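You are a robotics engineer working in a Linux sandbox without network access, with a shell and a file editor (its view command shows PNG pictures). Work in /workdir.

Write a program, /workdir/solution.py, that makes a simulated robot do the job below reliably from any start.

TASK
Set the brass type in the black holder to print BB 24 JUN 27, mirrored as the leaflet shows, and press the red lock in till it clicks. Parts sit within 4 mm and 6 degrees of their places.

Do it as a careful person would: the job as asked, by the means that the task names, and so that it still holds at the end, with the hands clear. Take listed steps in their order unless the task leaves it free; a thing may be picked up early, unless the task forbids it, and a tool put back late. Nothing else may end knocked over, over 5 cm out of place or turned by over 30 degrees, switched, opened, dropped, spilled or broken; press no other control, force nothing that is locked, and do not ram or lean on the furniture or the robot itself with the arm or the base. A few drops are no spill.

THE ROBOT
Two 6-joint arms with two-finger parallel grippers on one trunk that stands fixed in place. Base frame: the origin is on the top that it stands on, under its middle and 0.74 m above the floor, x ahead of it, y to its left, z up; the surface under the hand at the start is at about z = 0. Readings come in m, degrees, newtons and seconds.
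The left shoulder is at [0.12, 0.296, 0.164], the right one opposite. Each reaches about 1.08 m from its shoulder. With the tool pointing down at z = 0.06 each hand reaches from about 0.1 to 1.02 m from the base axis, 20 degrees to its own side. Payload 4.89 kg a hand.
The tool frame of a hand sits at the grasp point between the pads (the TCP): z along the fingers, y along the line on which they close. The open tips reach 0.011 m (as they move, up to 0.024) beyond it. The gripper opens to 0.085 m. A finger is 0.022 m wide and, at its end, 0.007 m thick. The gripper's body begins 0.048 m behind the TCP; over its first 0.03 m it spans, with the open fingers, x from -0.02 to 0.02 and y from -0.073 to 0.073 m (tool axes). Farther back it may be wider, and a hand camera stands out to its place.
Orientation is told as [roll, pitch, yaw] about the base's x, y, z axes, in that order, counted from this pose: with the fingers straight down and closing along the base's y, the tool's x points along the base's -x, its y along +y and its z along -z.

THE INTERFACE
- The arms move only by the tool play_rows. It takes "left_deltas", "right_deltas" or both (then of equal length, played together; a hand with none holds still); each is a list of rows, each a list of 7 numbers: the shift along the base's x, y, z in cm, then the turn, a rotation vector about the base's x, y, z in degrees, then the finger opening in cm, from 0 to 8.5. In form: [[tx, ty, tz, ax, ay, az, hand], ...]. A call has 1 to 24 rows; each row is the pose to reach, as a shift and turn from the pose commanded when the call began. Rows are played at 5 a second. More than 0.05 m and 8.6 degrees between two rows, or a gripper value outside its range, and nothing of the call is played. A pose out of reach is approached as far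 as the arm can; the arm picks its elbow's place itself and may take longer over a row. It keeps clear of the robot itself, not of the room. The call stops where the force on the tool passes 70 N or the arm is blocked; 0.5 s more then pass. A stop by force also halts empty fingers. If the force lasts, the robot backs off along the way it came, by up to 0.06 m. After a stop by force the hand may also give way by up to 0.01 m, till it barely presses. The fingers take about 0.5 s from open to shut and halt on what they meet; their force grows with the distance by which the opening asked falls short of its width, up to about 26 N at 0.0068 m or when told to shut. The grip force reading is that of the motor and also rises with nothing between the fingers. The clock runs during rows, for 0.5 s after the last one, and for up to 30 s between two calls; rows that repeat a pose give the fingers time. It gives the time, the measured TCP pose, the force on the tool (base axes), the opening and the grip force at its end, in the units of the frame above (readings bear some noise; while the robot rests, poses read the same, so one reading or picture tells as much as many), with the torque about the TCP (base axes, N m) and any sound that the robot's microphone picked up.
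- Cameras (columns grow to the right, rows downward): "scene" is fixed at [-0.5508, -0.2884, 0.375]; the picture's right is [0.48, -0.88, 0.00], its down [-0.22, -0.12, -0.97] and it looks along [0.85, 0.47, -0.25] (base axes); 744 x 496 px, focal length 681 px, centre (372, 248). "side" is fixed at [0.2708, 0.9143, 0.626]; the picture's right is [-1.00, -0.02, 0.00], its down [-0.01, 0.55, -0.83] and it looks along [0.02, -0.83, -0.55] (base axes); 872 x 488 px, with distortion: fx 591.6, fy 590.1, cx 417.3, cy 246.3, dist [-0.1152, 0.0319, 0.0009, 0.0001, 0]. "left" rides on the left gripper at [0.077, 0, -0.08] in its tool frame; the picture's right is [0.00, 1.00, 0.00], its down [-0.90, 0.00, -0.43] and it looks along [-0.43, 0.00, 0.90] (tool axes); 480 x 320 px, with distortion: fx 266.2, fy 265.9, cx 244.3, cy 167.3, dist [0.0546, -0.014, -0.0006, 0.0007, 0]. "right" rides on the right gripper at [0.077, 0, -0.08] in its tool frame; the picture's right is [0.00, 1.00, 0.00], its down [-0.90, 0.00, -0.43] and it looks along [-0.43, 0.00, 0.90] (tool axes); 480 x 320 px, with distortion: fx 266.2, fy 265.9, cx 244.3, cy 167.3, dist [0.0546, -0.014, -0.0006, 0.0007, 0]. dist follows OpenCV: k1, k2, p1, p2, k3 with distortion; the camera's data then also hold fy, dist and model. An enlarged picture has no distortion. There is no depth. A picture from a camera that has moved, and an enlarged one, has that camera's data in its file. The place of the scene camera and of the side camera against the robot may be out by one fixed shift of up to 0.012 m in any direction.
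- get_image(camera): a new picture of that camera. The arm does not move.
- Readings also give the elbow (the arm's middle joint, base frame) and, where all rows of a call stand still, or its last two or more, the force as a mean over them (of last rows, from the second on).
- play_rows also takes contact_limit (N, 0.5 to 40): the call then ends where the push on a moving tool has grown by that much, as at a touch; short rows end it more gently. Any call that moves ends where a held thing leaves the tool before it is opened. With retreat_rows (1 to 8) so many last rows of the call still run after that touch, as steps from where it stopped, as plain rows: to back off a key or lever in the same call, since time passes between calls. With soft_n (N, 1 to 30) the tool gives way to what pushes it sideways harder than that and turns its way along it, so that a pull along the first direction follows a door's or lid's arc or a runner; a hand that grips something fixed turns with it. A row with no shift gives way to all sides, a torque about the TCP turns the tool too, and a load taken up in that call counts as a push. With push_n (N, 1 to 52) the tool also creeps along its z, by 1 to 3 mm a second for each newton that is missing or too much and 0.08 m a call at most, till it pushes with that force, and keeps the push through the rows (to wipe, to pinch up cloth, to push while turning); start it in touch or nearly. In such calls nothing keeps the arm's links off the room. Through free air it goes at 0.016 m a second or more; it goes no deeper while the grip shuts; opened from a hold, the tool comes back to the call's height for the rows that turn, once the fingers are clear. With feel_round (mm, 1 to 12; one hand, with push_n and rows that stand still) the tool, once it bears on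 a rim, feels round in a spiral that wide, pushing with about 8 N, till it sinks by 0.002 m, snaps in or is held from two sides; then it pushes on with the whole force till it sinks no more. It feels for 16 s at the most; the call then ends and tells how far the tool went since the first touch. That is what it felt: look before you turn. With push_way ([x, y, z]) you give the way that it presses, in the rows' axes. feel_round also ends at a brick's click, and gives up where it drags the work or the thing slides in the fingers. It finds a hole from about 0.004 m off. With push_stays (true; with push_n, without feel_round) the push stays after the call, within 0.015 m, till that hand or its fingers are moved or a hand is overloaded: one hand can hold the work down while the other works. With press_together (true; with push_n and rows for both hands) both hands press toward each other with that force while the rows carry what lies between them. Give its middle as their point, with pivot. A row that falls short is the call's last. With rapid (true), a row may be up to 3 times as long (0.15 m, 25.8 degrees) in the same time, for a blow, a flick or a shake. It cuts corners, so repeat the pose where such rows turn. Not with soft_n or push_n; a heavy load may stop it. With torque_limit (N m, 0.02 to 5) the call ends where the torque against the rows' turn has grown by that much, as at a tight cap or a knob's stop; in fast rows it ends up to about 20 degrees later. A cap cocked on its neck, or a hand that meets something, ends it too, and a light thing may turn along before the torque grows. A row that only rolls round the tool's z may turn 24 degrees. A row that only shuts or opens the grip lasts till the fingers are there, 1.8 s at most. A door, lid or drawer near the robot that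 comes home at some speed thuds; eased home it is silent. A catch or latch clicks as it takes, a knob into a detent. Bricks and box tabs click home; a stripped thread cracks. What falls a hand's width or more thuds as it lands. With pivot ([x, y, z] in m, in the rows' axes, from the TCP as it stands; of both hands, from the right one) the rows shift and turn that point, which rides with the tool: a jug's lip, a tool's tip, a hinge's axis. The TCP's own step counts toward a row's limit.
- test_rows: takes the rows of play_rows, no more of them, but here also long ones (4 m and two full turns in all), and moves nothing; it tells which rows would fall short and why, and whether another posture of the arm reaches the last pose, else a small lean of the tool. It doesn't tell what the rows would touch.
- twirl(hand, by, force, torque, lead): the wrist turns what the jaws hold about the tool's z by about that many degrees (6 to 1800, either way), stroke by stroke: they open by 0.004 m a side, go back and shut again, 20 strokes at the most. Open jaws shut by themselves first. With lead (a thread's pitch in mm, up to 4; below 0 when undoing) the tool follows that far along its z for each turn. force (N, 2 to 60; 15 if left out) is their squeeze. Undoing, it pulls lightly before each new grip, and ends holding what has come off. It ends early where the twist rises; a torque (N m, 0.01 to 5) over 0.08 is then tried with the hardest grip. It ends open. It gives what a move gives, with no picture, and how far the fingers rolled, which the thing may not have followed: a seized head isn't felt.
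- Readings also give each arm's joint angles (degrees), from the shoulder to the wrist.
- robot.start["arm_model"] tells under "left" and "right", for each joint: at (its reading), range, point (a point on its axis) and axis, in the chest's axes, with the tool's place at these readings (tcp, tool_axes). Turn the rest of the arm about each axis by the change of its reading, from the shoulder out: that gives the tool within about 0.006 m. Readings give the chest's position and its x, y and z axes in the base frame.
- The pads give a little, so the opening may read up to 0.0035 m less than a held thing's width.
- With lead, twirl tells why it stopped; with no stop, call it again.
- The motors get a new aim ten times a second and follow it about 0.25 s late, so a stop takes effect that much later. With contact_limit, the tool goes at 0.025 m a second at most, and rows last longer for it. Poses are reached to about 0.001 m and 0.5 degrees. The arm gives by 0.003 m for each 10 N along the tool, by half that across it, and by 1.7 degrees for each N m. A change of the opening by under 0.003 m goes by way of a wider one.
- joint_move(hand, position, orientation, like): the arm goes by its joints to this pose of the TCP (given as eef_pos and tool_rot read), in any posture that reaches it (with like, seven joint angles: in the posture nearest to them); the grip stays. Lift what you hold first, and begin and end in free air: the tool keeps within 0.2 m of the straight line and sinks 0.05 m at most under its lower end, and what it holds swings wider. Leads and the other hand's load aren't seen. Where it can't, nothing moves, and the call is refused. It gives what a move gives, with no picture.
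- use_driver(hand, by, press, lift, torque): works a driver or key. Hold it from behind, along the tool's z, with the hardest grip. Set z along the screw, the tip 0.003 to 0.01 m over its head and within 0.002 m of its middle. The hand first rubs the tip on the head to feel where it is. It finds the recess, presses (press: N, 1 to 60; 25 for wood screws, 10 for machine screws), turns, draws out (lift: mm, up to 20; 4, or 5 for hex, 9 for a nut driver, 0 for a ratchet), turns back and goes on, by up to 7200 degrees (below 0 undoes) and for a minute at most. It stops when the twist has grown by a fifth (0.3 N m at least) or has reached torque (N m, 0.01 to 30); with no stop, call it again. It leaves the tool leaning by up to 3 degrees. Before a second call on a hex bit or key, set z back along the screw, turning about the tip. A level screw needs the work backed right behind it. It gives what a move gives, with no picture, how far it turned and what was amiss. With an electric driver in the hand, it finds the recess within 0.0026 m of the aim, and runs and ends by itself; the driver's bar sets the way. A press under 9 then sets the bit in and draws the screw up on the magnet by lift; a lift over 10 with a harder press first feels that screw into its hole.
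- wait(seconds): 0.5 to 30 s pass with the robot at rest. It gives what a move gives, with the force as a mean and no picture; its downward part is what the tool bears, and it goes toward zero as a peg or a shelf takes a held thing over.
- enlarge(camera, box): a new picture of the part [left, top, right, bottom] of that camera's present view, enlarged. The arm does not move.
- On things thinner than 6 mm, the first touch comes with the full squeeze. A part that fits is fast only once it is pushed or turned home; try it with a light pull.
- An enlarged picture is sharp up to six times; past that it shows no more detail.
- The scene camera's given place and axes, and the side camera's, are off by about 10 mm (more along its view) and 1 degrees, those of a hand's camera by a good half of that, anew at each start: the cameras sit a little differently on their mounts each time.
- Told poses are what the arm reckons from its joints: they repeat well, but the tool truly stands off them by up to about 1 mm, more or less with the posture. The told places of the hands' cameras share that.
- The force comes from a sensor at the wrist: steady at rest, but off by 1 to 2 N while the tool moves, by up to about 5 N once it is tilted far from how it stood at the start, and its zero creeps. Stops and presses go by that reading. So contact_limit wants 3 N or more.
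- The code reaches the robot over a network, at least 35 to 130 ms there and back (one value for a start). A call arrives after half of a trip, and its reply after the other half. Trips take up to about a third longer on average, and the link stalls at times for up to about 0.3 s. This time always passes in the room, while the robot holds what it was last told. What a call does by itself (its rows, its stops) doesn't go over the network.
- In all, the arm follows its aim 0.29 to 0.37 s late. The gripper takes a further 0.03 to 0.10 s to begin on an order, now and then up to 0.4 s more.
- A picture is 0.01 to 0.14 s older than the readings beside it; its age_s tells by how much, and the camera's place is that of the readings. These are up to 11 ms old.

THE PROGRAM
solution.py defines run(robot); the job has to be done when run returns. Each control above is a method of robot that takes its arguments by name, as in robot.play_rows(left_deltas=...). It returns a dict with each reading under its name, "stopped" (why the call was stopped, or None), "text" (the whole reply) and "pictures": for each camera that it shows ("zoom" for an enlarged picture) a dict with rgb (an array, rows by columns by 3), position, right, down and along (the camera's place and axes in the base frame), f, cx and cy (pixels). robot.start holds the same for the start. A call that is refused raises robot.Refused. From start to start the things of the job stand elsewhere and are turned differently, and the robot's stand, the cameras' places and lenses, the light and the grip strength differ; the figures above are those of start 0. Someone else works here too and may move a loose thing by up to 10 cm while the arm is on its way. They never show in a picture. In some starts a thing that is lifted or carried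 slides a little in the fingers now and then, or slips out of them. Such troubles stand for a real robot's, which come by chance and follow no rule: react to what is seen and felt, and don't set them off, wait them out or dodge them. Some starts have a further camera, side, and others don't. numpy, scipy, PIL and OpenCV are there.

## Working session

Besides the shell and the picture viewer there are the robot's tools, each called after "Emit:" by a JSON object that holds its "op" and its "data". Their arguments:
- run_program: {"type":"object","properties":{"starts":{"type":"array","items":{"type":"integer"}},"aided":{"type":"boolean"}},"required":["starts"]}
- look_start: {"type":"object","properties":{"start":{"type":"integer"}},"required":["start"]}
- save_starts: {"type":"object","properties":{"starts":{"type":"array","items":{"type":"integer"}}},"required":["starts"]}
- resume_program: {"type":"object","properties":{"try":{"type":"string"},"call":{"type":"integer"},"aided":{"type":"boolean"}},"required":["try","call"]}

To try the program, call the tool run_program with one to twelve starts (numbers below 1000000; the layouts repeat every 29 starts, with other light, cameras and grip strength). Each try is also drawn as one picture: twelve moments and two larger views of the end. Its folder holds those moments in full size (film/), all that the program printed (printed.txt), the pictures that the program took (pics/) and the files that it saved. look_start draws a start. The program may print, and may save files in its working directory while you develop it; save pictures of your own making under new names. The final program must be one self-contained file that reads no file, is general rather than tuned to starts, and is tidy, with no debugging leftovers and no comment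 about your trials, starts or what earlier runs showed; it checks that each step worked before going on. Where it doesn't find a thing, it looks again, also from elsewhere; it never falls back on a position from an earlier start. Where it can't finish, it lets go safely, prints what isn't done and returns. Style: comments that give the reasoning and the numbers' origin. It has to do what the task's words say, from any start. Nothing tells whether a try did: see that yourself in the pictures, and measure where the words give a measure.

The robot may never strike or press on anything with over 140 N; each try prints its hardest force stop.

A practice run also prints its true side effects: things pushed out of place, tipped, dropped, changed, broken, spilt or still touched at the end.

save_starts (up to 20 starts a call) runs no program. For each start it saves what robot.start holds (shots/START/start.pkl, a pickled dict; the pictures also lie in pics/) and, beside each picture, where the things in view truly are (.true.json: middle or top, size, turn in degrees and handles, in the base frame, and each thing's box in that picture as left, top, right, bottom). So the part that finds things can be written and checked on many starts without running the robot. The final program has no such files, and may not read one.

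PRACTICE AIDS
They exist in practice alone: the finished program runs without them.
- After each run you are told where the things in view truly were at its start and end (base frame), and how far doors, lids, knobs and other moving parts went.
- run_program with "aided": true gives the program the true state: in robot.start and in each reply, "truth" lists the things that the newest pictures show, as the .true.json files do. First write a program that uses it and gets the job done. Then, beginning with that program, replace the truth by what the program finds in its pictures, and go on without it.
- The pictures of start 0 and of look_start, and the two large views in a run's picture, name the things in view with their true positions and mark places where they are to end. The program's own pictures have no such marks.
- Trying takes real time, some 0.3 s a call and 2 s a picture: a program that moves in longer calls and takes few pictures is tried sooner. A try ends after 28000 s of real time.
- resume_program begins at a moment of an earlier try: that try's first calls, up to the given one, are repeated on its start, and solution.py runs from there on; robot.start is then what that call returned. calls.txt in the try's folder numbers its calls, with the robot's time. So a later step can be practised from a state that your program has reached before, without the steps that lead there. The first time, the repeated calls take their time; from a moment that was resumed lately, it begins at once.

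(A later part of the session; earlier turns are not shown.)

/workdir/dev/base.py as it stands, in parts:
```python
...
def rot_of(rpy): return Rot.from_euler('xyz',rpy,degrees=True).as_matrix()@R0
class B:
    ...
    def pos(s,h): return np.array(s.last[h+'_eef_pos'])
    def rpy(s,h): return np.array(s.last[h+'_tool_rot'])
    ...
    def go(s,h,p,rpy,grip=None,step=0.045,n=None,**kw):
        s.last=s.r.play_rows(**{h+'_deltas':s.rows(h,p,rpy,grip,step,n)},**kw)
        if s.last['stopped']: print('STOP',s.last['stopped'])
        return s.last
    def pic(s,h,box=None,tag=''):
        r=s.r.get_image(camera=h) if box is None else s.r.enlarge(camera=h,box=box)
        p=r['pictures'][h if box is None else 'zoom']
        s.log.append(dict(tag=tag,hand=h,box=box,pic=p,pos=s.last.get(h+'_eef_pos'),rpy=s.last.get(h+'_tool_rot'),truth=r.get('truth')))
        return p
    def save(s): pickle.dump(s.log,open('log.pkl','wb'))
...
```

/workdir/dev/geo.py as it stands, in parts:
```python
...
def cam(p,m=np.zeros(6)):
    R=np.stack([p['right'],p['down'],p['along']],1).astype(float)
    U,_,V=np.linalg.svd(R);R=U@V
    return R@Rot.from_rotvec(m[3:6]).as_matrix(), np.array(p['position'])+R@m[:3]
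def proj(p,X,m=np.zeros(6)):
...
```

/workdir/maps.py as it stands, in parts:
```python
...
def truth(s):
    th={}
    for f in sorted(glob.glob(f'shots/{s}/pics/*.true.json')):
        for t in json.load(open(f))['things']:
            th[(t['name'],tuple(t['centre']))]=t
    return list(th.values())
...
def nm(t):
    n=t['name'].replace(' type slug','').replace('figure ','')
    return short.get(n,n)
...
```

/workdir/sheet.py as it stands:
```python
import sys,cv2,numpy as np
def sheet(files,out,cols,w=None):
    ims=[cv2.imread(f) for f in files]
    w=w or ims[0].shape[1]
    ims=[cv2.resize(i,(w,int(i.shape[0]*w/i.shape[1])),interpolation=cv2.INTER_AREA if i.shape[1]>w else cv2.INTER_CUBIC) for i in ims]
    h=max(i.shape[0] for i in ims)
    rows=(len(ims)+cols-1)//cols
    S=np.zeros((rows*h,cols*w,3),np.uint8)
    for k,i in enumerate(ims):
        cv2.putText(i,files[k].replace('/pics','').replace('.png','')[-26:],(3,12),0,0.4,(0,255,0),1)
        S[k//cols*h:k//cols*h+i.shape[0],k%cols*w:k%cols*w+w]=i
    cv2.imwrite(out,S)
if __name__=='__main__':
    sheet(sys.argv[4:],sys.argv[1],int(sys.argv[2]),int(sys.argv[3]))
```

View /tmp/a.png

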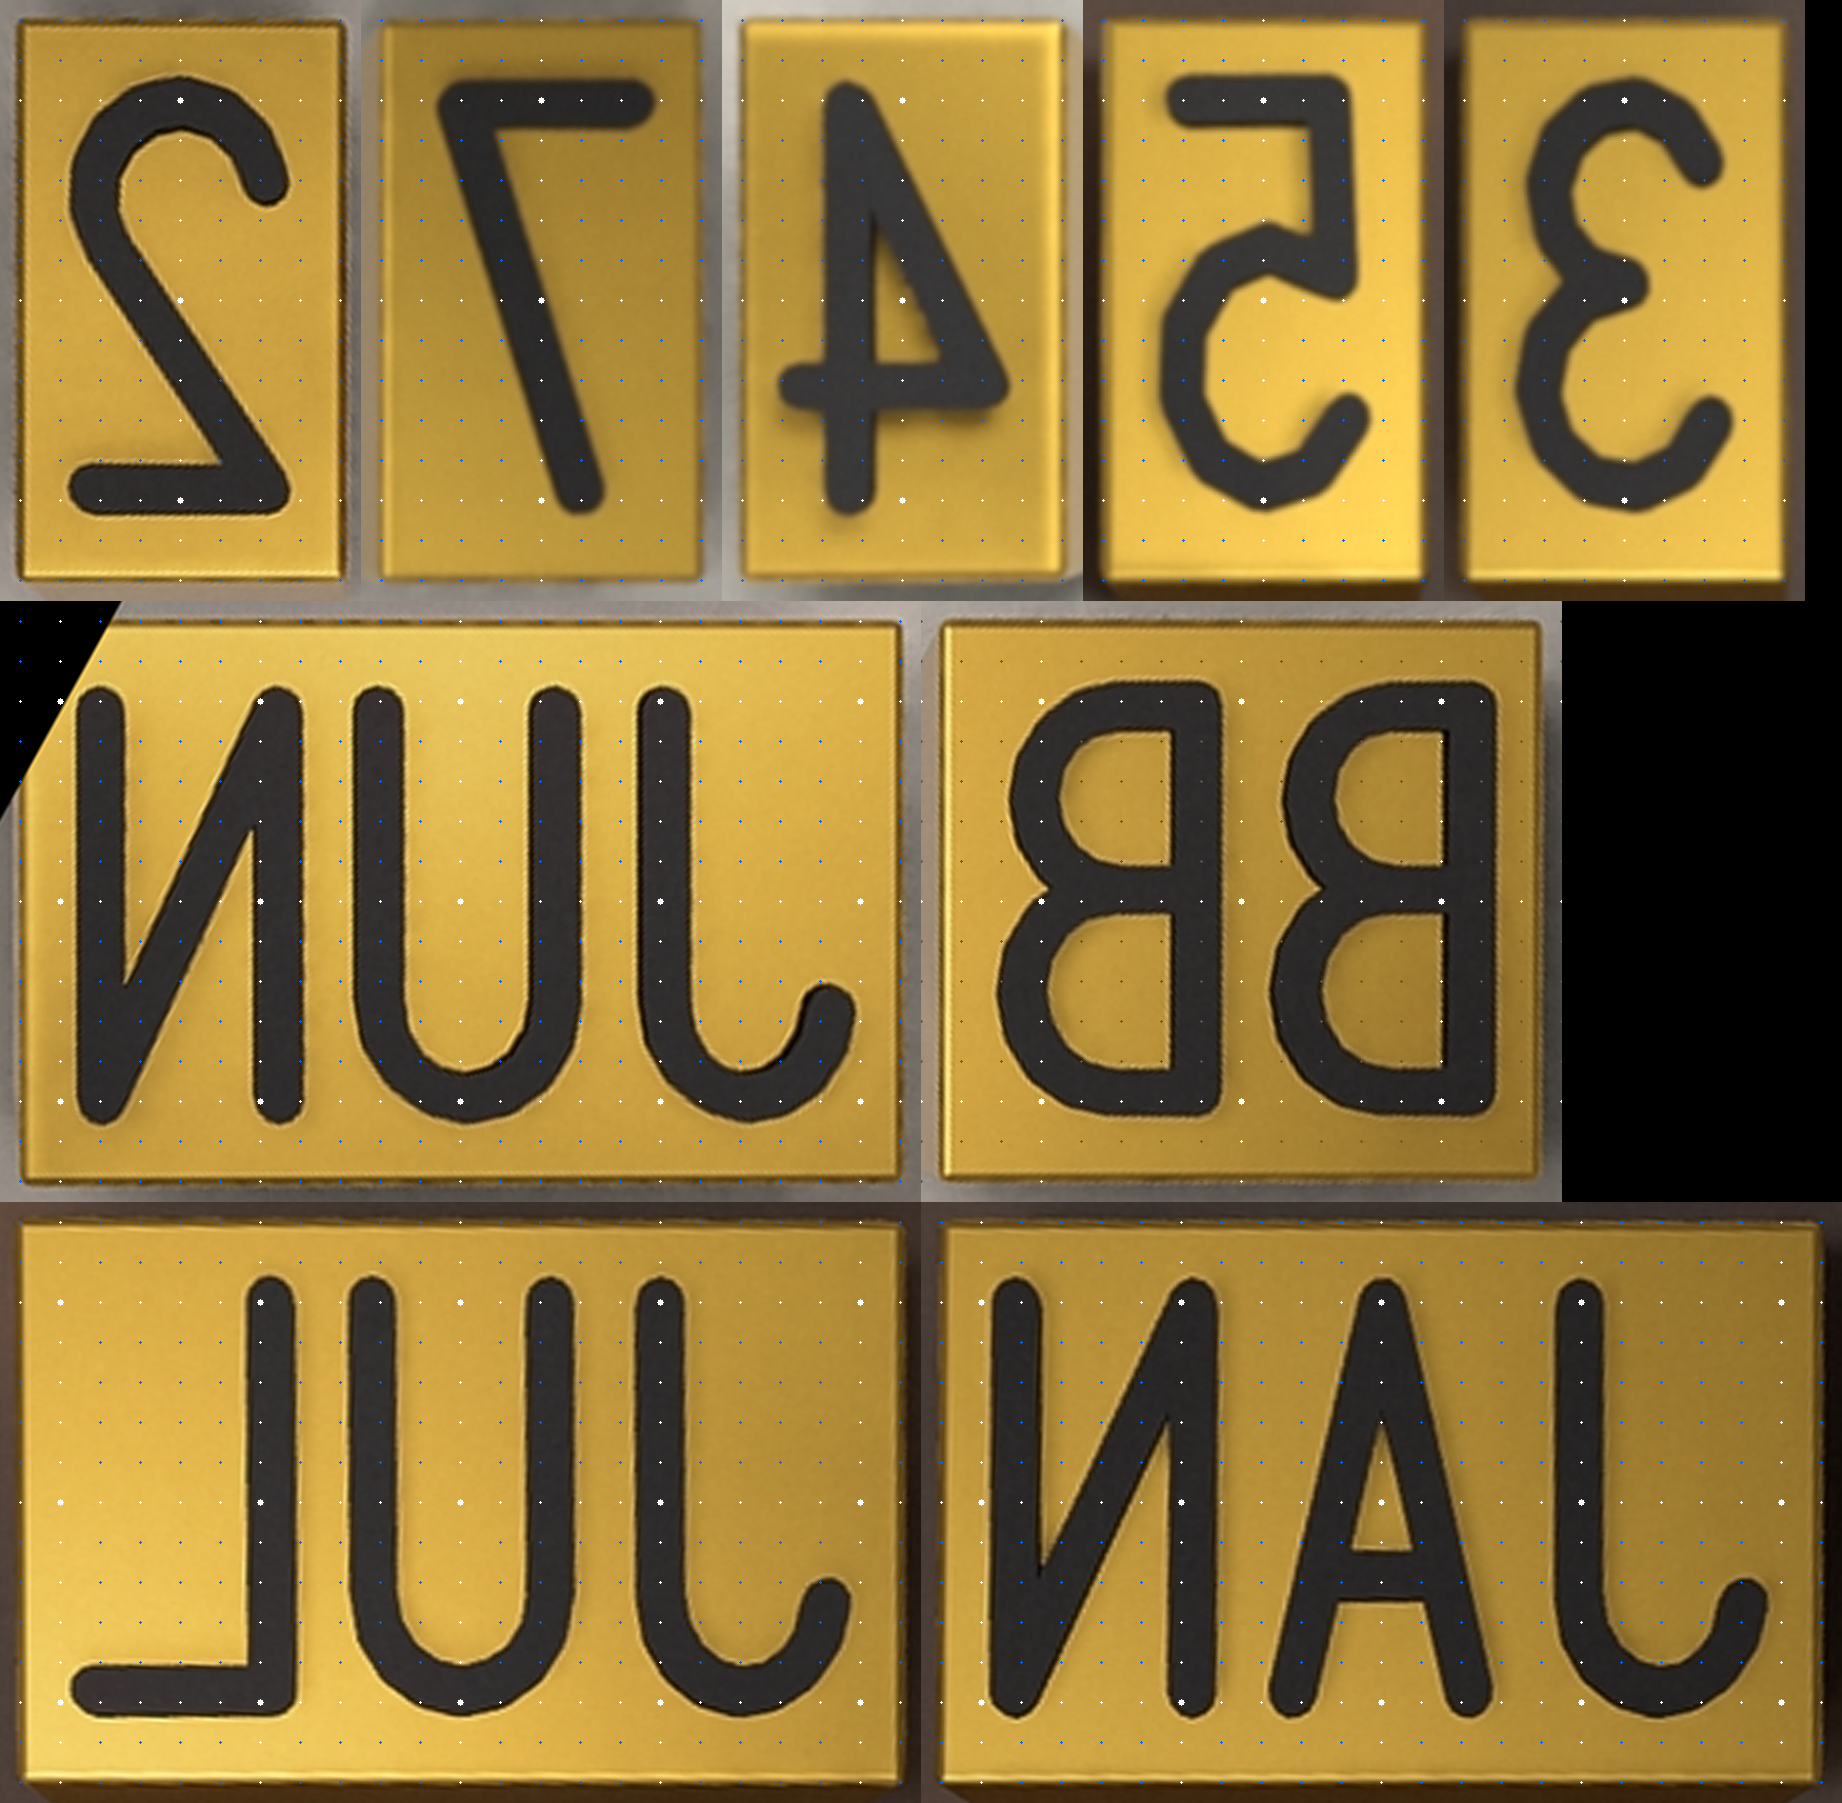

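```bash
cd /workdir; cat dev/base.py > solution.py; cat >> solution.py <<'E'
def show(b,tag,h='right'):
    r=b.last
    extra=[l for l in r['text'].split('\n') if not l.startswith(('left_','right_','chest','time','right joints'))]
    print(tag,r['time'],r[h+'_eef_pos'],r[h+'_tool_rot'],'F',r[h+'_wrist_force'],'open',r[h+'_opening'],r[h+'_gripper_force'],extra)
def hold(b,grip,n=4,h='right'):
    b.grip[h]=grip; b.last=b.r.play_rows(**{h+'_deltas':[[0,0,0,0,0,0,grip]]*n})
def run(robot):
    b=B(robot);h='right'
    b.go('left',[0.4,0.55,0.36],[0,0,0])
    b.go(h,[0.3,0,0.28],[0,0,0])
    b.go(h,[0.22,-0.04,0.04],[0,0,0])
    for g in(8.5,5.0,3.8,2.8,0):
        hold(b,g); b.go(h,[0.22,-0.04,0.005],[0,0,0],step=.001 if 0 else .0016,contact_limit=4);show(b,f'touch {g}')
        b.go(h,[0.22,-0.04,0.032],[0,0,0])
    for name,c,yaw,top,X in (('2',[0.393,0.058],21,.026,-0.056),('lock',[0.205,0.035],-59,.034,0.0706)):
        b.go(h,[*b.pos(h)[:2],0.1],b.rpy(h),grip=4.0)
        b.go(h,[*c,0.1],[0,0,yaw]); b.pic(h)
        z=top+0.0225-0.011
        b.go(h,[*c,z],[0,0,yaw],step=.01); b.go(h,[*c,z],[0,0,yaw]);show(b,'down')
        b.pic(h,[150,180,340,310])
        hold(b,0,5);show(b,'grip');b.pic(h,[150,180,340,310])
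        b.go(h,[*c,z+.05],[0,0,yaw],step=.01);hold(b,0,3);show(b,'lifted');b.pic(h,[150,180,340,310])
        T=[0.32448,-0.00052-X]
        b.go(h,[*T,z+.05],[0,0,-90],step=.02);b.go(h,[*T,z+.03],[0,0,-90]);b.go(h,[*T,z+.03],[0,0,-90]);show(b,'hover');b.pic(h);b.pic(h,[150,180,340,310],'hover')
        b.go(h,[*T,z+.008],[0,0,-90],step=.001,contact_limit=4);show(b,'in');b.pic(h,[150,180,340,310])
        hold(b,0,3);show(b,'rest')
        if name=='lock':
            for lim in(10,15,20,30):
                b.go(h,b.pos(h)-[0,0,.012],[0,0,-90],step=.001,contact_limit=lim);show(b,f'press {lim}');b.pic(h,[150,180,340,310])
                if 'click' in b.last['text'] or b.last[h+'_wrist_force'][2]>35:break
        hold(b,3.6,5);show(b,'open');b.pic(h,[150,180,340,310])
        b.go(h,b.pos(h)+[0,0,.05],[0,0,-90],step=.01);b.pic(h,[150,120,340,250])
    b.go(h,[0.25,0,0.12],[0,0,0],grip=8.5);b.pic(h,[90,60,390,260])
    b.save()
E
```

```text
(no output)
```

Emit:
{"op": "run_program", "data": {"starts": [0], "aided": true}}

```text
start 0: the program ran to its end; ended at 97 s after 74 calls; force stops 0; side effects: none; picture: runs/006_start0/film.png
truly, at the start (base frame, m): figure seven type slug middle [0.443, 0.42, 0.013], turned -11.0 degrees; figure two type slug middle [0.393, 0.058, 0.013], turned 21.0 degrees; june type slug middle [0.161, -0.105, 0.013], turned 28.0 degrees; figure four type slug middle [0.066, 0.122, 0.013], turned 112.0 degrees; figure two type slug middle [0.219, 0.083, 0.013], turned -107.0 degrees; best before type slug middle [0.481, -0.217, 0.013], turned -19.0 degrees; type lock middle [0.205, 0.035, 0.017], turned -59.0 degrees; leaflet middle [0.595, 0.078, 0.133], turned -106.0 degrees; july type slug middle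 [0.29, -0.225, 0.018], turned -88.0 degrees; figure five type slug middle [0.29, 0.335, 0.018], turned -88.0 degrees; figure three type slug middle [0.36, 0.27, 0.018], turned -92.0 degrees; word tray middle [0.325, -0.27, 0.006], turned -90.0 degrees; january type slug middle [0.36, -0.315, 0.018], turned -87.0 degrees; figure tray middle [0.325, 0.27, 0.006], turned -90.0 degrees
truly, at the end (base frame, m): figure seven type slug middle [0.443, 0.42, 0.013], turned -11.0 degrees; figure two type slug middle [0.397, 0.0, 0.013], turned 21.0 degrees; june type slug middle [0.161, -0.105, 0.013], turned 28.0 degrees; figure four type slug middle [0.066, 0.122, 0.013], turned 112.0 degrees; figure two type slug middle [0.219, 0.083, 0.013], turned -107.0 degrees; best before type slug middle [0.481, -0.217, 0.013], turned -19.0 degrees; type lock middle [0.325, -0.071, 0.033], turned -90.0 degrees; july type slug middle [0.29, -0.225, 0.018], turned -88.0 degrees; figure tray middle [0.325, 0.27, 0.006], turned -90.0 degrees; word tray middle [0.325, -0.27, 0.006], turned -90.0 degrees; figure three type slug middle [0.36, 0.27, 0.018], turned -92.0 degrees; leaflet middle [0.595, 0.078, 0.133], turned -106.0 degrees; january type slug middle [0.36, -0.315, 0.018], turned -87.0 degrees; figure five type slug middle [0.29, 0.335, 0.018], turned -88.0 degrees
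0.1, 0.1, -89.8] F [0.2, 0.0, 0.6] open 0.0 20.8 []
open 57.3 [0.3239, 0.056, 0.0469] [0.1, 0.1, -90.1] F [0.4, 1.1, 2.2] open 0.0379 0.0 []
down 64.5 [0.2051, 0.0351, 0.0455] [0.0, 0.3, -59.3] F [-0.1, 0.6, 0.2] open 0.04 0.1 []
grip 66.5 [0.2051, 0.0351, 0.0454] [0.0, 0.2, -59.2] F [0.1, 0.3, 0.7] open 0.028 25.3 []
lifted 69.8 [0.2048, 0.0348, 0.0952] [0.0, 0.2, -59.2] F [0.7, 0.1, -0.5] open 0.028 25.2 []
hover 74.1 [0.3242, -0.0707, 0.0752] [0.1, 0.0, -90.3] F [0.7, 0.0, 0.4] open 0.028 26.0 []
STOP stopped in row 16 (right hand): the force on the tool changed by as much as was asked; the commanded pose now lies on the row's line, as far along as the tool got
in 78.0 [0.325, -0.0708, 0.0615] [0.0, 0.1, -90.3] F [1.6, 1.1, -2.2] open 0.028 26.5 ['heard: snap', "stopped in row 16 (right hand): the force on the tool changed by as much as was asked; the commanded pose now lies on the row's line, as far along as the tool got"]
rest 79.4 [0.325, -0.0708, 0.0615] [0.0, 0.1, -90.3] F [3.4, 1.7, -2.5] open 0.028 26.1 []
STOP stopped in row 6 (right hand): the force on the tool changed by as much as was asked; the commanded pose now lies on the row's line, as far along as the tool got
press 10 81.2 [0.3251, -0.0708, 0.0615] [0.0, 0.1, -90.1] F [1.1, 0.1, 0.9] open 0.028 25.5 ["stopped in row 6 (right hand): the force on the tool changed by as much as was asked; the commanded pose now lies on the row's line, as far along as the tool got"]
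STOP stopped in row 8 (right hand): the force on the tool changed by as much as was asked; the commanded pose now lies on the row's line, as far along as the tool got
press 15 83.4 [0.325, -0.0708, 0.0615] [0.1, 0.0, -90.0] F [0.2, -0.1, 1.1] open 0.028 25.8 ["stopped in row 8 (right hand): the force on the tool changed by as much as was asked; the commanded pose now lies on the row's line, as far along as the tool got"]
STOP stopped in row 10 (right hand): the force on the tool changed by as much as was asked; the commanded pose now lies on the row's line, as far along as the tool got
press 20 86.0 [0.325, -0.0707, 0.0615] [0.2, -0.1, -90.1] F [-0.2, 0.2, 1.5] open 0.028 26.5 ["stopped in row 10 (right hand): the force on the tool changed by as much as was asked; the commanded pose now lies on the row's line, as far along as the tool got"]
press 30 89.2 [0.3249, -0.0704, 0.0599] [0.0, -0.3, -89.8] F [-3.1, -2.8, 29.4] open 0.028 25.6 []
open 91.6 [0.3249, -0.0705, 0.0599] [0.0, -0.3, -89.8] F [0.6, 0.1, 0.9] open 0.036 0.0 []
```

```bash
cd /workdir; grep -v '^STOP' runs/006_start0/printed.txt | cut -c1-150 | head -12; python3 sheet.py /tmp/a.png 5 384 $(ls runs/006_start0/pics/*.png | tail -n +5)
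```

```text
touch 8.5 11.1 [0.22, -0.0396, 0.0111] [0.0, 0.0, 0.0] F [0.2, 0.1, 1.0] open 0.0853 0.3 ["stopped in row 21 (right hand): the force on the tool chang
touch 5.0 16.3 [0.2199, -0.04, 0.0207] [0.0, 0.0, 0.0] F [0.6, 0.4, 1.0] open 0.0504 0.1 ["stopped in row 9 (right hand): the force on the tool change
touch 3.8 21.2 [0.2199, -0.0402, 0.0227] [0.0, 0.0, 0.0] F [0.6, 0.4, 0.7] open 0.0384 0.1 ["stopped in row 8 (right hand): the force on the tool chan
touch 2.8 26.1 [0.2202, -0.0401, 0.0237] [0.0, 0.0, 0.0] F [0.3, 0.0, 1.0] open 0.0284 0.6 ["stopped in row 8 (right hand): the force on the tool chan
touch 0 30.9 [0.22, -0.0395, 0.0238] [0.0, 0.0, 0.0] F [0.4, 0.2, 1.1] open 0.0 19.8 ["stopped in row 8 (right hand): the force on the tool changed by
down 37.9 [0.3928, 0.0577, 0.038] [0.1, -0.1, 20.8] F [0.3, -0.3, 0.3] open 0.04 0.0 []
grip 40.1 [0.3928, 0.0577, 0.038] [0.1, -0.1, 21.3] F [0.7, -0.1, 0.4] open 0.0 20.7 []
lifted 43.2 [0.3925, 0.0585, 0.0873] [-0.4, 0.2, 20.8] F [0.1, -0.1, 0.3] open 0.0 21.2 []
hover 48.7 [0.3249, 0.0556, 0.0673] [-0.1, 0.1, -89.8] F [0.5, 0.5, 0.8] open 0.0 20.7 []
in 54.0 [0.3238, 0.0553, 0.046] [-0.1, 0.1, -89.8] F [0.3, -0.1, 0.7] open 0.0 21.0 []
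rest 55.4 [0.3239, 0.0554, 0.046] [-0.1, 0.1, -89.8] F [0.2, 0.0, 0.6] open 0.0 20.8 []
open 57.3 [0.3239, 0.056, 0.0469] [0.1, 0.1, -90.1] F [0.4, 1.1, 2.2] open 0.0379 0.0 []
```

View /tmp/a.png

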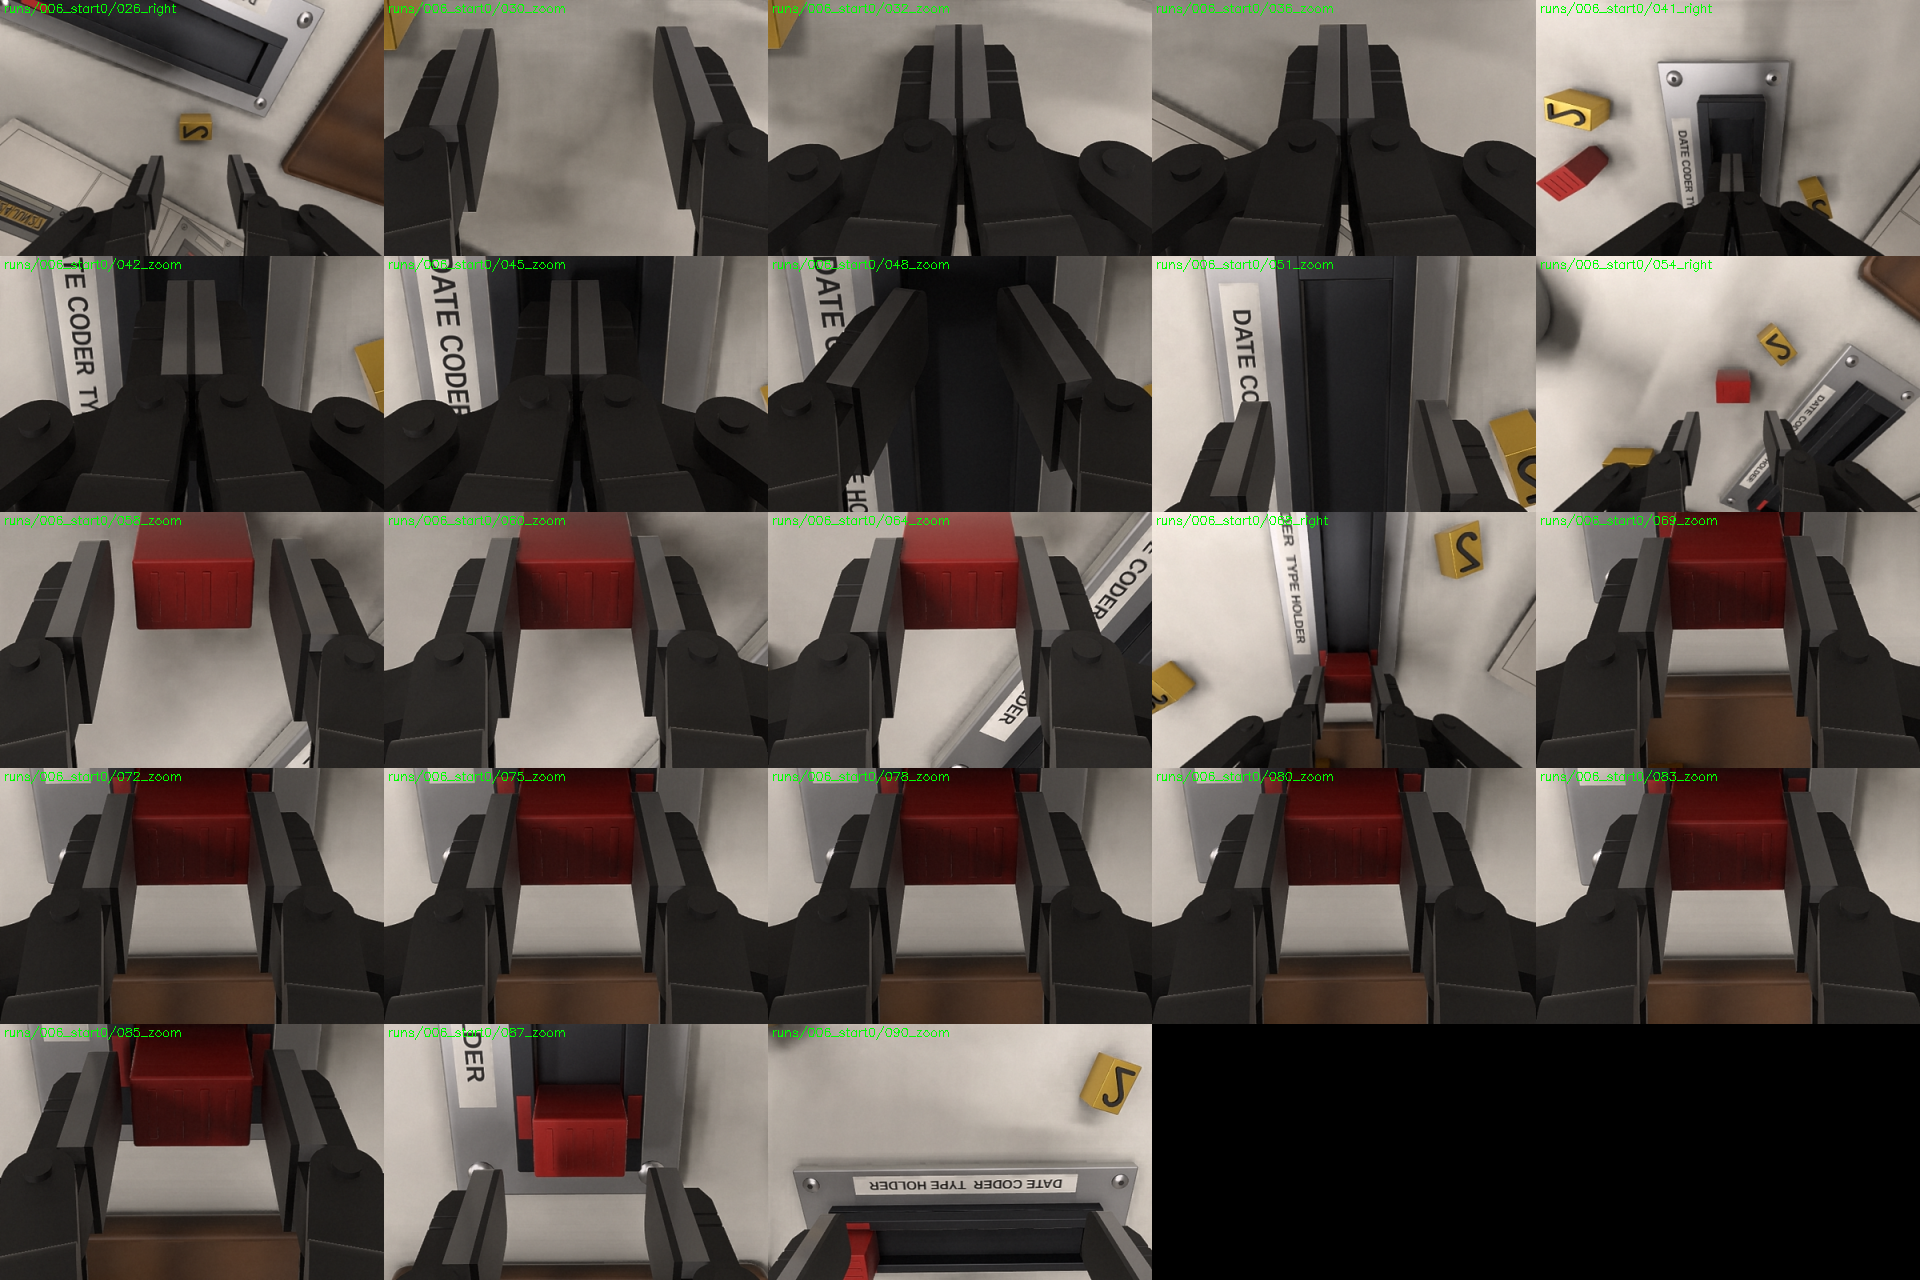

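```bash
cd /workdir; cat dev/base.py > solution.py; cat >> solution.py <<'E'
def run(robot):
    b=B(robot);h='right'
    cmd=[b.pos(h),rot_of(b.rpy(h))]
    def mv(p,yaw,n,tag='',rep=0,**kw):
        d=np.array(p)-cmd[0];R=rot_of([0,0,yaw]);rv=Rot.from_matrix(R@cmd[1].T).as_rotvec(degrees=True)
        rows=[[*map(float,d*100*k/n),*map(float,rv*k/n),4.] for k in list(range(1,n+1))+[n]*rep]
        b.last=robot.play_rows(right_deltas=rows,**kw);cmd[:]=np.array(p),R;rep_(tag)
    def rep_(tag):
        print(tag,b.last['time'],(cmd[0]*1000).round(1),((b.pos(h)-cmd[0])*1000).round(1),Rot.from_matrix(rot_of(b.rpy(h))@cmd[1].T).as_rotvec(degrees=True).round(1),b.last['right_wrist_force'])
    b.last=robot.play_rows(left_deltas=b.rows('left',[0.4,0.55,0.36],[0,0,0]))
    mv([.3,0,.28],0,6)
    mv([.325,0.03,.09],-90,12)
    for i in range(2): b.last=robot.wait(seconds=.5);rep_('wait')
    for i in range(3): mv(cmd[0],-90,1,'same')
    for i in range(6): mv(cmd[0]+[.0003,0,0],-90,1,'+x')
    for i in range(6): mv(cmd[0]-[.0003,0,0],-90,1,'-x')
    for i in range(4): mv(cmd[0]+[0,.0005,0],-90,1,'+y')
    for i in range(6): mv(cmd[0]-[0,0,.003],-90,2,'-z')
    for i in range(3): mv(cmd[0]+[0,0,.006],-90,2,'+z')
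    for i in range(6): mv(cmd[0]-[0,0,.003],-90,2,'-z lim',contact_limit=4)
    for i in range(3):
        mv(cmd[0]+[0,0,.015],-90,2,'+z')
        mv(cmd[0]-[0,0,.015],-90,10,'-z lim',contact_limit=4)
    b.last=robot.wait(seconds=2);rep_('wait')
    for i in range(4): mv(cmd[0],-90+.3*(i+1),1,'yaw')
    for i in range(2):
        mv([.25,0.1,.12],0,12,'away')
        mv([.325,0.03,.075],-90,12,'back')
        print(b.pic(h)['position'])
        b.last=robot.wait(seconds=1);rep_('wait')
        print(b.pic(h)['position'])
    print(robot.get_image(camera='right')['text'], list(robot.get_image(camera='right')))
    for box in([200,-30,320,50],[0,0,480,320],[200,100,220,110],[100,100,200,200]):
        try: p=robot.enlarge(camera='right',box=box);print(p['text'],{k:(v if k!='rgb' else v.shape) for k,v in p['pictures']['zoom'].items() if k in('f','cx','cy','rgb')})
        except Exception as e: print(repr(e))
E
```

```text
(no output)
```

Emit:
{"op": "run_program", "data": {"starts": [0]}}

```text
start 0: the program ran to its end; ended at 78 s after 66 calls; force stops 0; side effects: none; picture: runs/007_start0/film.png
truly, at the start (base frame, m): figure seven type slug middle [0.443, 0.42, 0.013], turned -11.0 degrees; figure two type slug middle [0.393, 0.058, 0.013], turned 21.0 degrees; june type slug middle [0.161, -0.105, 0.013], turned 28.0 degrees; figure four type slug middle [0.066, 0.122, 0.013], turned 112.0 degrees; figure two type slug middle [0.219, 0.083, 0.013], turned -107.0 degrees; best before type slug middle [0.481, -0.217, 0.013], turned -19.0 degrees; type lock middle [0.205, 0.035, 0.017], turned -59.0 degrees; leaflet middle [0.595, 0.078, 0.133], turned -106.0 degrees; july type slug middle [0.29, -0.225, 0.018], turned -88.0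 degrees; figure five type slug middle [0.29, 0.335, 0.018], turned -88.0 degrees; figure three type slug middle [0.36, 0.27, 0.018], turned -92.0 degrees; word tray middle [0.325, -0.27, 0.006], turned -90.0 degrees; january type slug middle [0.36, -0.315, 0.018], turned -87.0 degrees; figure tray middle [0.325, 0.27, 0.006], turned -90.0 degrees
truly, at the end (base frame, m): figure seven type slug middle [0.443, 0.42, 0.013], turned -11.0 degrees; figure two type slug middle [0.393, 0.058, 0.013], turned 21.0 degrees; june type slug middle [0.161, -0.105, 0.013], turned 28.0 degrees; figure four type slug middle [0.066, 0.122, 0.013], turned 112.0 degrees; figure two type slug middle [0.219, 0.083, 0.013], turned -107.0 degrees; best before type slug middle [0.481, -0.217, 0.013], turned -19.0 degrees; type lock middle [0.205, 0.035, 0.017], turned -59.0 degrees; figure three type slug middle [0.36, 0.27, 0.018], turned -92.0 degrees; figure tray middle [0.325, 0.27, 0.006], turned -90.0 degrees; july type slug middle [0.29, -0.225, 0.018], turned -88.0 degrees; leaflet middle [0.595, 0.078, 0.133], turned -106.0 degrees; word tray middle [0.325, -0.27, 0.006], turned -90.0 degrees; figure five type slug middle [0.29, 0.335, 0.018], turned -88.0 degrees; january type slug middle [0.36, -0.315, 0.018], turned -87.0 degrees
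8]
+z 34.3 [325.  32.  78.] [-0.1 -0.1  0. ] [-0.1  0.1 -0. ] [0.3, -0.2, -0.1]
+z 35.4 [325.  32.  84.] [-0.2  0.  -0.2] [-0.2  0.1 -0. ] [0.2, -0.3, 0.1]
+z 36.5 [325.  32.  90.] [-0.3 -0.2 -0.5] [-0.1  0.1 -0. ] [0.3, 0.3, -0.1]
-z lim 37.7 [325.  32.  87.] [-0.1  0.   0. ] [-0.2  0.1 -0. ] [0.4, 0.0, 0.2]
-z lim 38.8 [325.  32.  84.] [-0.1 -0.2  0.2] [-0.2  0.1 -0. ] [0.7, -0.3, 0.5]
-z lim 40.0 [325.  32.  81.] [-0.2 -0.2  0.4] [-0.2  0.1 -0. ] [0.1, -0.2, 0.4]
-z lim 41.1 [325.  32.  78.] [ 0.  -0.2  0.4] [-0.1  0.1 -0. ] [0.2, -0.1, 0.8]
-z lim 42.2 [325.  32.  75.] [-0.1 -0.1  0.2] [-0.2  0.1 -0. ] [0.1, 0.1, 0.7]
-z lim 43.4 [325.  32.  72.] [-0.2  0.  -0.1] [-0.2  0.1 -0. ] [0.3, 0.0, 0.6]
+z 44.5 [325.  32.  87.] [-0.1 -0.1 -0.4] [-0.1  0.1 -0. ] [-0.2, -0.2, 0.5]
-z lim 47.2 [325.  32.  72.] [ 0.1  0.1 -0.3] [-0.2  0.1 -0. ] [0.6, 0.1, 0.2]
+z 48.4 [325.  32.  87.] [-0.2  0.2 -0.2] [-0.1  0.1 -0. ] [0.4, 0.4, 0.3]
-z lim 51.1 [325.  32.  72.] [0.2 0.5 0. ] [-0.2  0.1 -0. ] [0.2, -0.2, 0.6]
+z 52.3 [325.  32.  87.] [0.2 0.3 0. ] [-0.1  0.1 -0. ] [0.1, -0.2, -0.1]
-z lim 55.0 [325.  32.  72.] [0.2 0.6 0.1] [-0.2  0.1 -0. ] [0.4, 0.1, 0.3]
wait 57.5 [325.  32.  72.] [0.3 0.7 0.1] [-0.2  0.1 -0. ] [0.3, 0.4, 0.4]
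yaw 58.5 [325.  32.  72.] [0.3 0.7 0.1] [-0.2  0.1 -0.3] [0.3, -0.1, 0.5]
yaw 59.4 [325.  32.  72.] [0.3 0.6 0.1] [-0.2  0.1 -0.1] [0.4, 0.1, 0.3]
yaw 60.4 [325.  32.  72.] [0.3 0.6 0.1] [-0.2  0.1  0.1] [0.2, 0.3, 0.4]
yaw 61.3 [325.  32.  72.] [0.3 0.7 0.1] [-0.2  0.1 -0.2] [0.2, 0.3, 0.6]
away 64.5 [250. 100. 120.] [-0.3  0.3  0.3] [-0.2 -0.1  0.1] [0.5, 0.4, -0.1]
back 67.6 [325.  30.  75.] [0.4 0.  0. ] [-0.1  0.1  0.1] [0.2, 0.0, 0.3]
[0.3251 0.1064 0.1551]
wait 69.3 [325.  30.  75.] [0.3 0.1 0.1] [-0.1  0.1  0.2] [0.3, 0.3, 0.1]
[0.3249 0.1066 0.1551]
away 72.5 [250. 100. 120.] [ 0.1  0.3 -0.1] [ 0.  -0.1  0. ] [0.4, 0.6, 0.5]
back 75.6 [325.  30.  75.] [ 0.2  0.3 -0.6] [ 0.2  0.  -0. ] [0.1, 0.0, 0.5]
[0.3247 0.1062 0.155 ]
wait 77.2 [325.  30.  75.] [ 0.1  0.5 -0.5] [ 0.2  0.  -0. ] [0.2, -0.1, 0.4]
[0.3244 0.1064 0.155 ]
taken ['stopped', 'text', 'taken', 'pictures']
Refused('-30 is not a number from 0 to 320')
1.02 times; it has an f, cx and cy of its own {'f': 270.6, 'cx': 244.3, 'cy': 166.9, 'rgb': (320, 480, 3)}
15.51 times; it has an f, cx and cy of its own {'f': 4128.4, 'cx': 769.8, 'cy': 1123.1, 'rgb': (320, 480, 3)}
3.21 times; it has an f, cx and cy of its own {'f': 854.4, 'cx': 539.1, 'cy': 215.0, 'rgb': (320, 480, 3)}
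```

```bash
cd /workdir; cat runs/007_start0/printed.txt
```

```text
 3.3 [300.   0. 280.] [0.2 0.1 0.3] [ 0.  -0.1  0. ] [0.7, 0.2, 0.2]
 6.4 [325.  30.  90.] [-0.1  0.2 -0.3] [-0.2  0.1 -0. ] [0.2, -0.2, 0.7]
wait 7.5 [325.  30.  90.] [-0.2  0.2  0. ] [-0.2  0.1 -0. ] [0.3, -0.5, 0.3]
wait 8.5 [325.  30.  90.] [-0.1  0.2 -0.1] [-0.2  0.1 -0. ] [0.2, -0.5, 0.5]
same 9.4 [325.  30.  90.] [-0.2  0.2 -0.1] [-0.2  0.1 -0. ] [0.0, -0.5, 0.4]
same 10.4 [325.  30.  90.] [-0.1  0.2 -0.1] [-0.2  0.1 -0. ] [-0.1, -0.4, 0.4]
same 11.3 [325.  30.  90.] [-0.1  0.2 -0.1] [-0.2  0.1 -0. ] [0.1, -0.6, 0.4]
+x 12.3 [325.3  30.   90. ] [-0.4  0.2 -0.1] [-0.2  0.1 -0. ] [0.0, -0.5, 0.5]
+x 13.2 [325.6  30.   90. ] [-0.   0.7  0. ] [-0.2  0.1 -0. ] [0.3, -0.1, 0.5]
+x 14.1 [325.9  30.   90. ] [-0.3  0.7  0. ] [-0.2  0.1 -0. ] [0.2, -0.1, 0.3]
+x 15.1 [326.2  30.   90. ] [-0.6  0.7  0. ] [-0.2  0.1 -0. ] [0.4, -0.1, 0.2]
+x 16.0 [326.5  30.   90. ] [-0.1 -0.4 -0.2] [-0.1  0.1 -0. ] [0.1, 0.4, 0.1]
+x 16.9 [326.8  30.   90. ] [0.2 0.1 0. ] [-0.2  0.1 -0. ] [-0.2, 0.7, 0.2]
-x 17.9 [326.5  30.   90. ] [0.4 0.2 0.1] [-0.2  0.1 -0. ] [0.0, 0.2, 0.3]
-x 18.8 [326.2  30.   90. ] [0.7 0.2 0.1] [-0.2  0.1 -0. ] [-0.1, 0.4, 0.2]
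-x 19.8 [325.9  30.   90. ] [-0.  -0.2 -0.1] [-0.1  0.1 -0. ] [0.2, 0.4, -0.1]
-x 20.7 [325.6  30.   90. ] [-0.1  0.1  0. ] [-0.2  0.1 -0. ] [0.2, 0.9, 0.3]
-x 21.6 [325.3  30.   90. ] [0.2 0.1 0. ] [-0.2  0.1 -0. ] [0.3, 0.7, 0.3]
-x 22.6 [325.  30.  90.] [0.5 0.1 0. ] [-0.2  0.1 -0. ] [0.1, 0.9, 0.2]
+y 23.5 [325.   30.5  90. ] [0.  0.8 0. ] [-0.2  0.1 -0. ] [0.5, -0.4, 0.1]
+y 24.4 [325.  31.  90.] [0.  0.3 0. ] [-0.2  0.1 -0. ] [0.3, 0.2, 0.0]
+y 25.4 [325.   31.5  90. ] [-0.5  0.5 -0.1] [-0.2  0.1 -0. ] [0.1, -0.3, 0.3]
+y 26.3 [325.  32.  90.] [-0.3 -0.2  0. ] [-0.2  0.1 -0. ] [0.2, -0.1, 0.4]
-z 27.4 [325.  32.  87.] [-0.3 -0.4  0.3] [-0.2  0.1 -0. ] [0.6, 0.1, 0.7]
-z 28.6 [325.  32.  84.] [-0.2 -0.2  0.2] [-0.2  0.1 -0. ] [0.2, -0.1, 0.5]
-z 29.7 [325.  32.  81.] [-0.3 -0.3  0.1] [-0.2  0.1 -0. ] [0.4, -0.1, 0.9]
-z 30.9 [325.  32.  78.] [ 0.1 -0.2  0.5] [-0.1  0.1 -0. ] [0.4, 0.3, 0.8]
-z 32.0 [325.  32.  75.] [-0.1 -0.1  0.4] [-0.2  0.1 -0. ] [0.4, 0.1, 0.6]
-z 33.1 [325.  32.  72.] [-0.1 -0.2  0.3] [-0.2  0.1 -0. ] [0.7, 0.2, 0.8]
+z 34.3 [325.  32.  78.] [-0.1 -0.1  0. ] [-0.1  0.1 -0. ] [0.3, -0.2, -0.1]
+z 35.4 [325.  32.  84.] [-0.2  0.  -0.2] [-0.2  0.1 -0. ] [0.2, -0.3, 0.1]
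+z 36.5 [325.  32.  90.] [-0.3 -0.2 -0.5] [-0.1  0.1 -0. ] [0.3, 0.3, -0.1]
-z lim 37.7 [325.  32.  87.] [-0.1  0.   0. ] [-0.2  0.1 -0. ] [0.4, 0.0, 0.2]
-z lim 38.8 [325.  32.  84.] [-0.1 -0.2  0.2] [-0.2  0.1 -0. ] [0.7, -0.3, 0.5]
-z lim 40.0 [325.  32.  81.] [-0.2 -0.2  0.4] [-0.2  0.1 -0. ] [0.1, -0.2, 0.4]
-z lim 41.1 [325.  32.  78.] [ 0.  -0.2  0.4] [-0.1  0.1 -0. ] [0.2, -0.1, 0.8]
-z lim 42.2 [325.  32.  75.] [-0.1 -0.1  0.2] [-0.2  0.1 -0. ] [0.1, 0.1, 0.7]
-z lim 43.4 [325.  32.  72.] [-0.2  0.  -0.1] [-0.2  0.1 -0. ] [0.3, 0.0, 0.6]
+z 44.5 [325.  32.  87.] [-0.1 -0.1 -0.4] [-0.1  0.1 -0. ] [-0.2, -0.2, 0.5]
-z lim 47.2 [325.  32.  72.] [ 0.1  0.1 -0.3] [-0.2  0.1 -0. ] [0.6, 0.1, 0.2]
+z 48.4 [325.  32.  87.] [-0.2  0.2 -0.2] [-0.1  0.1 -0. ] [0.4, 0.4, 0.3]
-z lim 51.1 [325.  32.  72.] [0.2 0.5 0. ] [-0.2  0.1 -0. ] [0.2, -0.2, 0.6]
+z 52.3 [325.  32.  87.] [0.2 0.3 0. ] [-0.1  0.1 -0. ] [0.1, -0.2, -0.1]
-z lim 55.0 [325.  32.  72.] [0.2 0.6 0.1] [-0.2  0.1 -0. ] [0.4, 0.1, 0.3]
wait 57.5 [325.  32.  72.] [0.3 0.7 0.1] [-0.2  0.1 -0. ] [0.3, 0.4, 0.4]
yaw 58.5 [325.  32.  72.] [0.3 0.7 0.1] [-0.2  0.1 -0.3] [0.3, -0.1, 0.5]
yaw 59.4 [325.  32.  72.] [0.3 0.6 0.1] [-0.2  0.1 -0.1] [0.4, 0.1, 0.3]
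yaw 60.4 [325.  32.  72.] [0.3 0.6 0.1] [-0.2  0.1  0.1] [0.2, 0.3, 0.4]
yaw 61.3 [325.  32.  72.] [0.3 0.7 0.1] [-0.2  0.1 -0.2] [0.2, 0.3, 0.6]
away 64.5 [250. 100. 120.] [-0.3  0.3  0.3] [-0.2 -0.1  0.1] [0.5, 0.4, -0.1]
back 67.6 [325.  30.  75.] [0.4 0.  0. ] [-0.1  0.1  0.1] [0.2, 0.0, 0.3]
[0.3251 0.1064 0.1551]
wait 69.3 [325.  30.  75.] [0.3 0.1 0.1] [-0.1  0.1  0.2] [0.3, 0.3, 0.1]
[0.3249 0.1066 0.1551]
away 72.5 [250. 100. 120.] [ 0.1  0.3 -0.1] [ 0.  -0.1  0. ] [0.4, 0.6, 0.5]
back 75.6 [325.  30.  75.] [ 0.2  0.3 -0.6] [ 0.2  0.  -0. ] [0.1, 0.0, 0.5]
[0.3247 0.1062 0.155 ]
wait 77.2 [325.  30.  75.] [ 0.1  0.5 -0.5] [ 0.2  0.  -0. ] [0.2, -0.1, 0.4]
[0.3244 0.1064 0.155 ]
taken ['stopped', 'text', 'taken', 'pictures']
Refused('-30 is not a number from 0 to 320')
1.02 times; it has an f, cx and cy of its own {'f': 270.6, 'cx': 244.3, 'cy': 166.9, 'rgb': (320, 480, 3)}
15.51 times; it has an f, cx and cy of its own {'f': 4128.4, 'cx': 769.8, 'cy': 1123.1, 'rgb': (320, 480, 3)}
3.21 times; it has an f, cx and cy of its own {'f': 854.4, 'cx': 539.1, 'cy': 215.0, 'rgb': (320, 480, 3)}
```

```bash
cd /workdir; cat > dev/clear.py <<'E'
import sys;sys.path.insert(0,'.')
from maps import *
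def rect(t,n=30):
    a=np.radians(t['yaw']);R=np.array([[np.cos(a),-np.sin(a)],[np.sin(a),np.cos(a)]]);w,h=t['size'][:2]
    s=np.linspace(-1,1,n);o=np.ones(n)
    return (np.vstack([np.c_[s,o],np.c_[s,-o],np.c_[o,s],np.c_[-o,s]])*[w/2,h/2])@R.T+t['centre'][:2]
def sd(P,t):
    a=np.radians(t['yaw']);R=np.array([[np.cos(a),-np.sin(a)],[np.sin(a),np.cos(a)]])
    q=abs((P-t['centre'][:2])@R)-np.array(t['size'][:2])/2
    return np.linalg.norm(np.maximum(q,0),axis=1)+np.minimum(q.max(1),0)
A=[];B=[];C=[]
for s in range(29):
    T=truth(s);parts=[t for t in T if len(nm(t))<4];lf=[t for t in T if nm(t)=='leaflet'][0]
    for t in parts:
        if nm(t) in('3','5','JUL','JAN'):continue
        d,o=min((sd(rect(t),u).min(),nm(u)) for u in parts if u is not t);A.append((round(d*1000),s,nm(t),o))
        a=np.radians(lf['yaw']);loc=(np.array(t['centre'][:2])-lf['centre'][:2])@np.array([[np.cos(a),-np.sin(a)],[np.sin(a),np.cos(a)]])
        B.append((round(sd(np.array([t['centre'][:2]]),lf)[0]*1000),s,nm(t),(loc*1000).round().tolist(),(t['yaw']-lf['yaw'])%180))
        C.append((round(np.hypot(*t['centre'][:2])*1000),s,nm(t),t['centre'][:2],t['yaw']))
print(sorted(A)[:24]);print(*sorted(B)[:14],sep='\n');print(*sorted(C)[:10],sep='\n')
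E
python3 dev/clear.py
cat dev/base.py > solution.py; cat >> solution.py <<'E'
def run(robot):
    b=B(robot);h='right'
    b.go('left',[0.4,0.55,0.36],[0,0,0])
    b.go(h,[0.3,0,0.28],[0,0,0])
    b.go(h,[0.3,0.05,0.3],[0,-15,0]);b.pic(h,[0,0,480,320],'leaf')
    b.go(h,[0.33,0.15,0.25],[0,-30,-16],grip=8.5);b.pic(h,[0,0,480,320],'leaf');b.pic(h,[80,30,400,243],'leaf')
    b.go(h,[0.40,0.15,0.34],[0,-10,-16],grip=8.5);b.pic(h,[0,0,480,320],'leaf')
    b.go(h,[0.40,0.3,0.34],[0,-10,-50],grip=8.5);b.pic(h,[0,0,480,320],'leaf')
    b.go(h,[0.40,-0.2,0.3],[0,0,0],grip=8.5)
    b.go(h,[0.55,-0.3,0.2],[0,-15,85],grip=8.5);b.pic(h,[0,0,480,320],'leaf')
    b.go(h,[0.3,-0.3,0.3],[0,0,0],grip=3.8)
    b.go(h,[0.28,0.1,0.08],[0,0,0],grip=3.8);b.pic('side',[250,20,610,260],'grip')
    b.go(h,[0.28,0.1,0.08],[0,0,90],grip=3.8);b.pic('side',[250,20,610,260],'grip')
    b.go(h,[0.28,0.1,0.08],[0,0,-60],grip=3.8);b.pic('scene',[250,60,650,360],'grip')
    b.go(h,[0.28,0.1,0.08],[0,0,25],grip=3.8);b.pic('scene',[250,60,650,360],'grip')
    b.save()
E
```

```text
[(16, 13, 'JUN', 'L'), (16, 13, 'L', 'JUN'), (18, 18, '2', '3'), (19, 22, 'BB', 'L'), (19, 22, 'L', 'BB'), (21, 17, 'BB', 'JUL'), (21, 26, 'BB', 'JUN'), (21, 26, 'JUN', 'BB'), (22, 20, '7', 'BB'), (22, 20, 'BB', '7'), (22, 21, '7', 'JUN'), (22, 21, 'JUN', '7'), (22, 24, '4', '3'), (23, 4, 'JUN', 'L'), (23, 4, 'L', 'JUN'), (23, 6, '2', 'BB'), (23, 6, '4', 'L'), (23, 6, 'BB', '2'), (23, 6, 'L', '4'), (24, 1, '7', 'BB'), (24, 1, 'BB', '7'), (24, 18, 'BB', 'JAN'), (24, 27, 'BB', 'JUN'), (24, 27, 'JUN', 'BB')]
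(33, 1, '7', [202.0, -130.0], 108.0)
(38, 17, '4', [-248.0, -64.0], 85.0)
(39, 12, 'BB', [186.0, -135.0], 75.0)
(45, 17, '2', [-44.0, -141.0], 115.0)
(46, 1, '2', [71.0, -143.0], 169.0)
(46, 26, '7', [-177.0, -143.0], 136.0)
(47, 19, 'BB', [14.0, -143.0], 90.0)
(48, 14, '2', [-223.0, -143.0], 139.0)
(49, 1, 'BB', [146.0, -146.0], 151.0)
(49, 13, 'JUN', [-18.0, -145.0], 12.0)
(49, 19, '4', [-139.0, -146.0], 126.0)
(51, 14, '7', [-167.0, -148.0], 73.0)
(54, 3, 'JUN', [160.0, -151.0], 148.0)
(54, 10, 'JUN', [183.0, -150.0], 141.0)
(94, 4, '2', [0.083, -0.044], -96.0)
(119, 1, 'JUN', [0.109, -0.048], 132.0)
(119, 11, 'L', [0.095, 0.071], -173.0)
(126, 9, '4', [0.064, 0.108], -171.0)
(127, 7, 'JUN', [0.107, -0.069], -72.0)
(131, 28, '2', [0.11, 0.072], -23.0)
(135, 13, '4', [0.131, 0.034], -152.0)
(135, 19, 'L', [0.135, -0.007], 98.0)
(137, 1, 'L', [0.074, -0.115], 1.0)
(139, 0, '4', [0.066, 0.122], 112.0)
```

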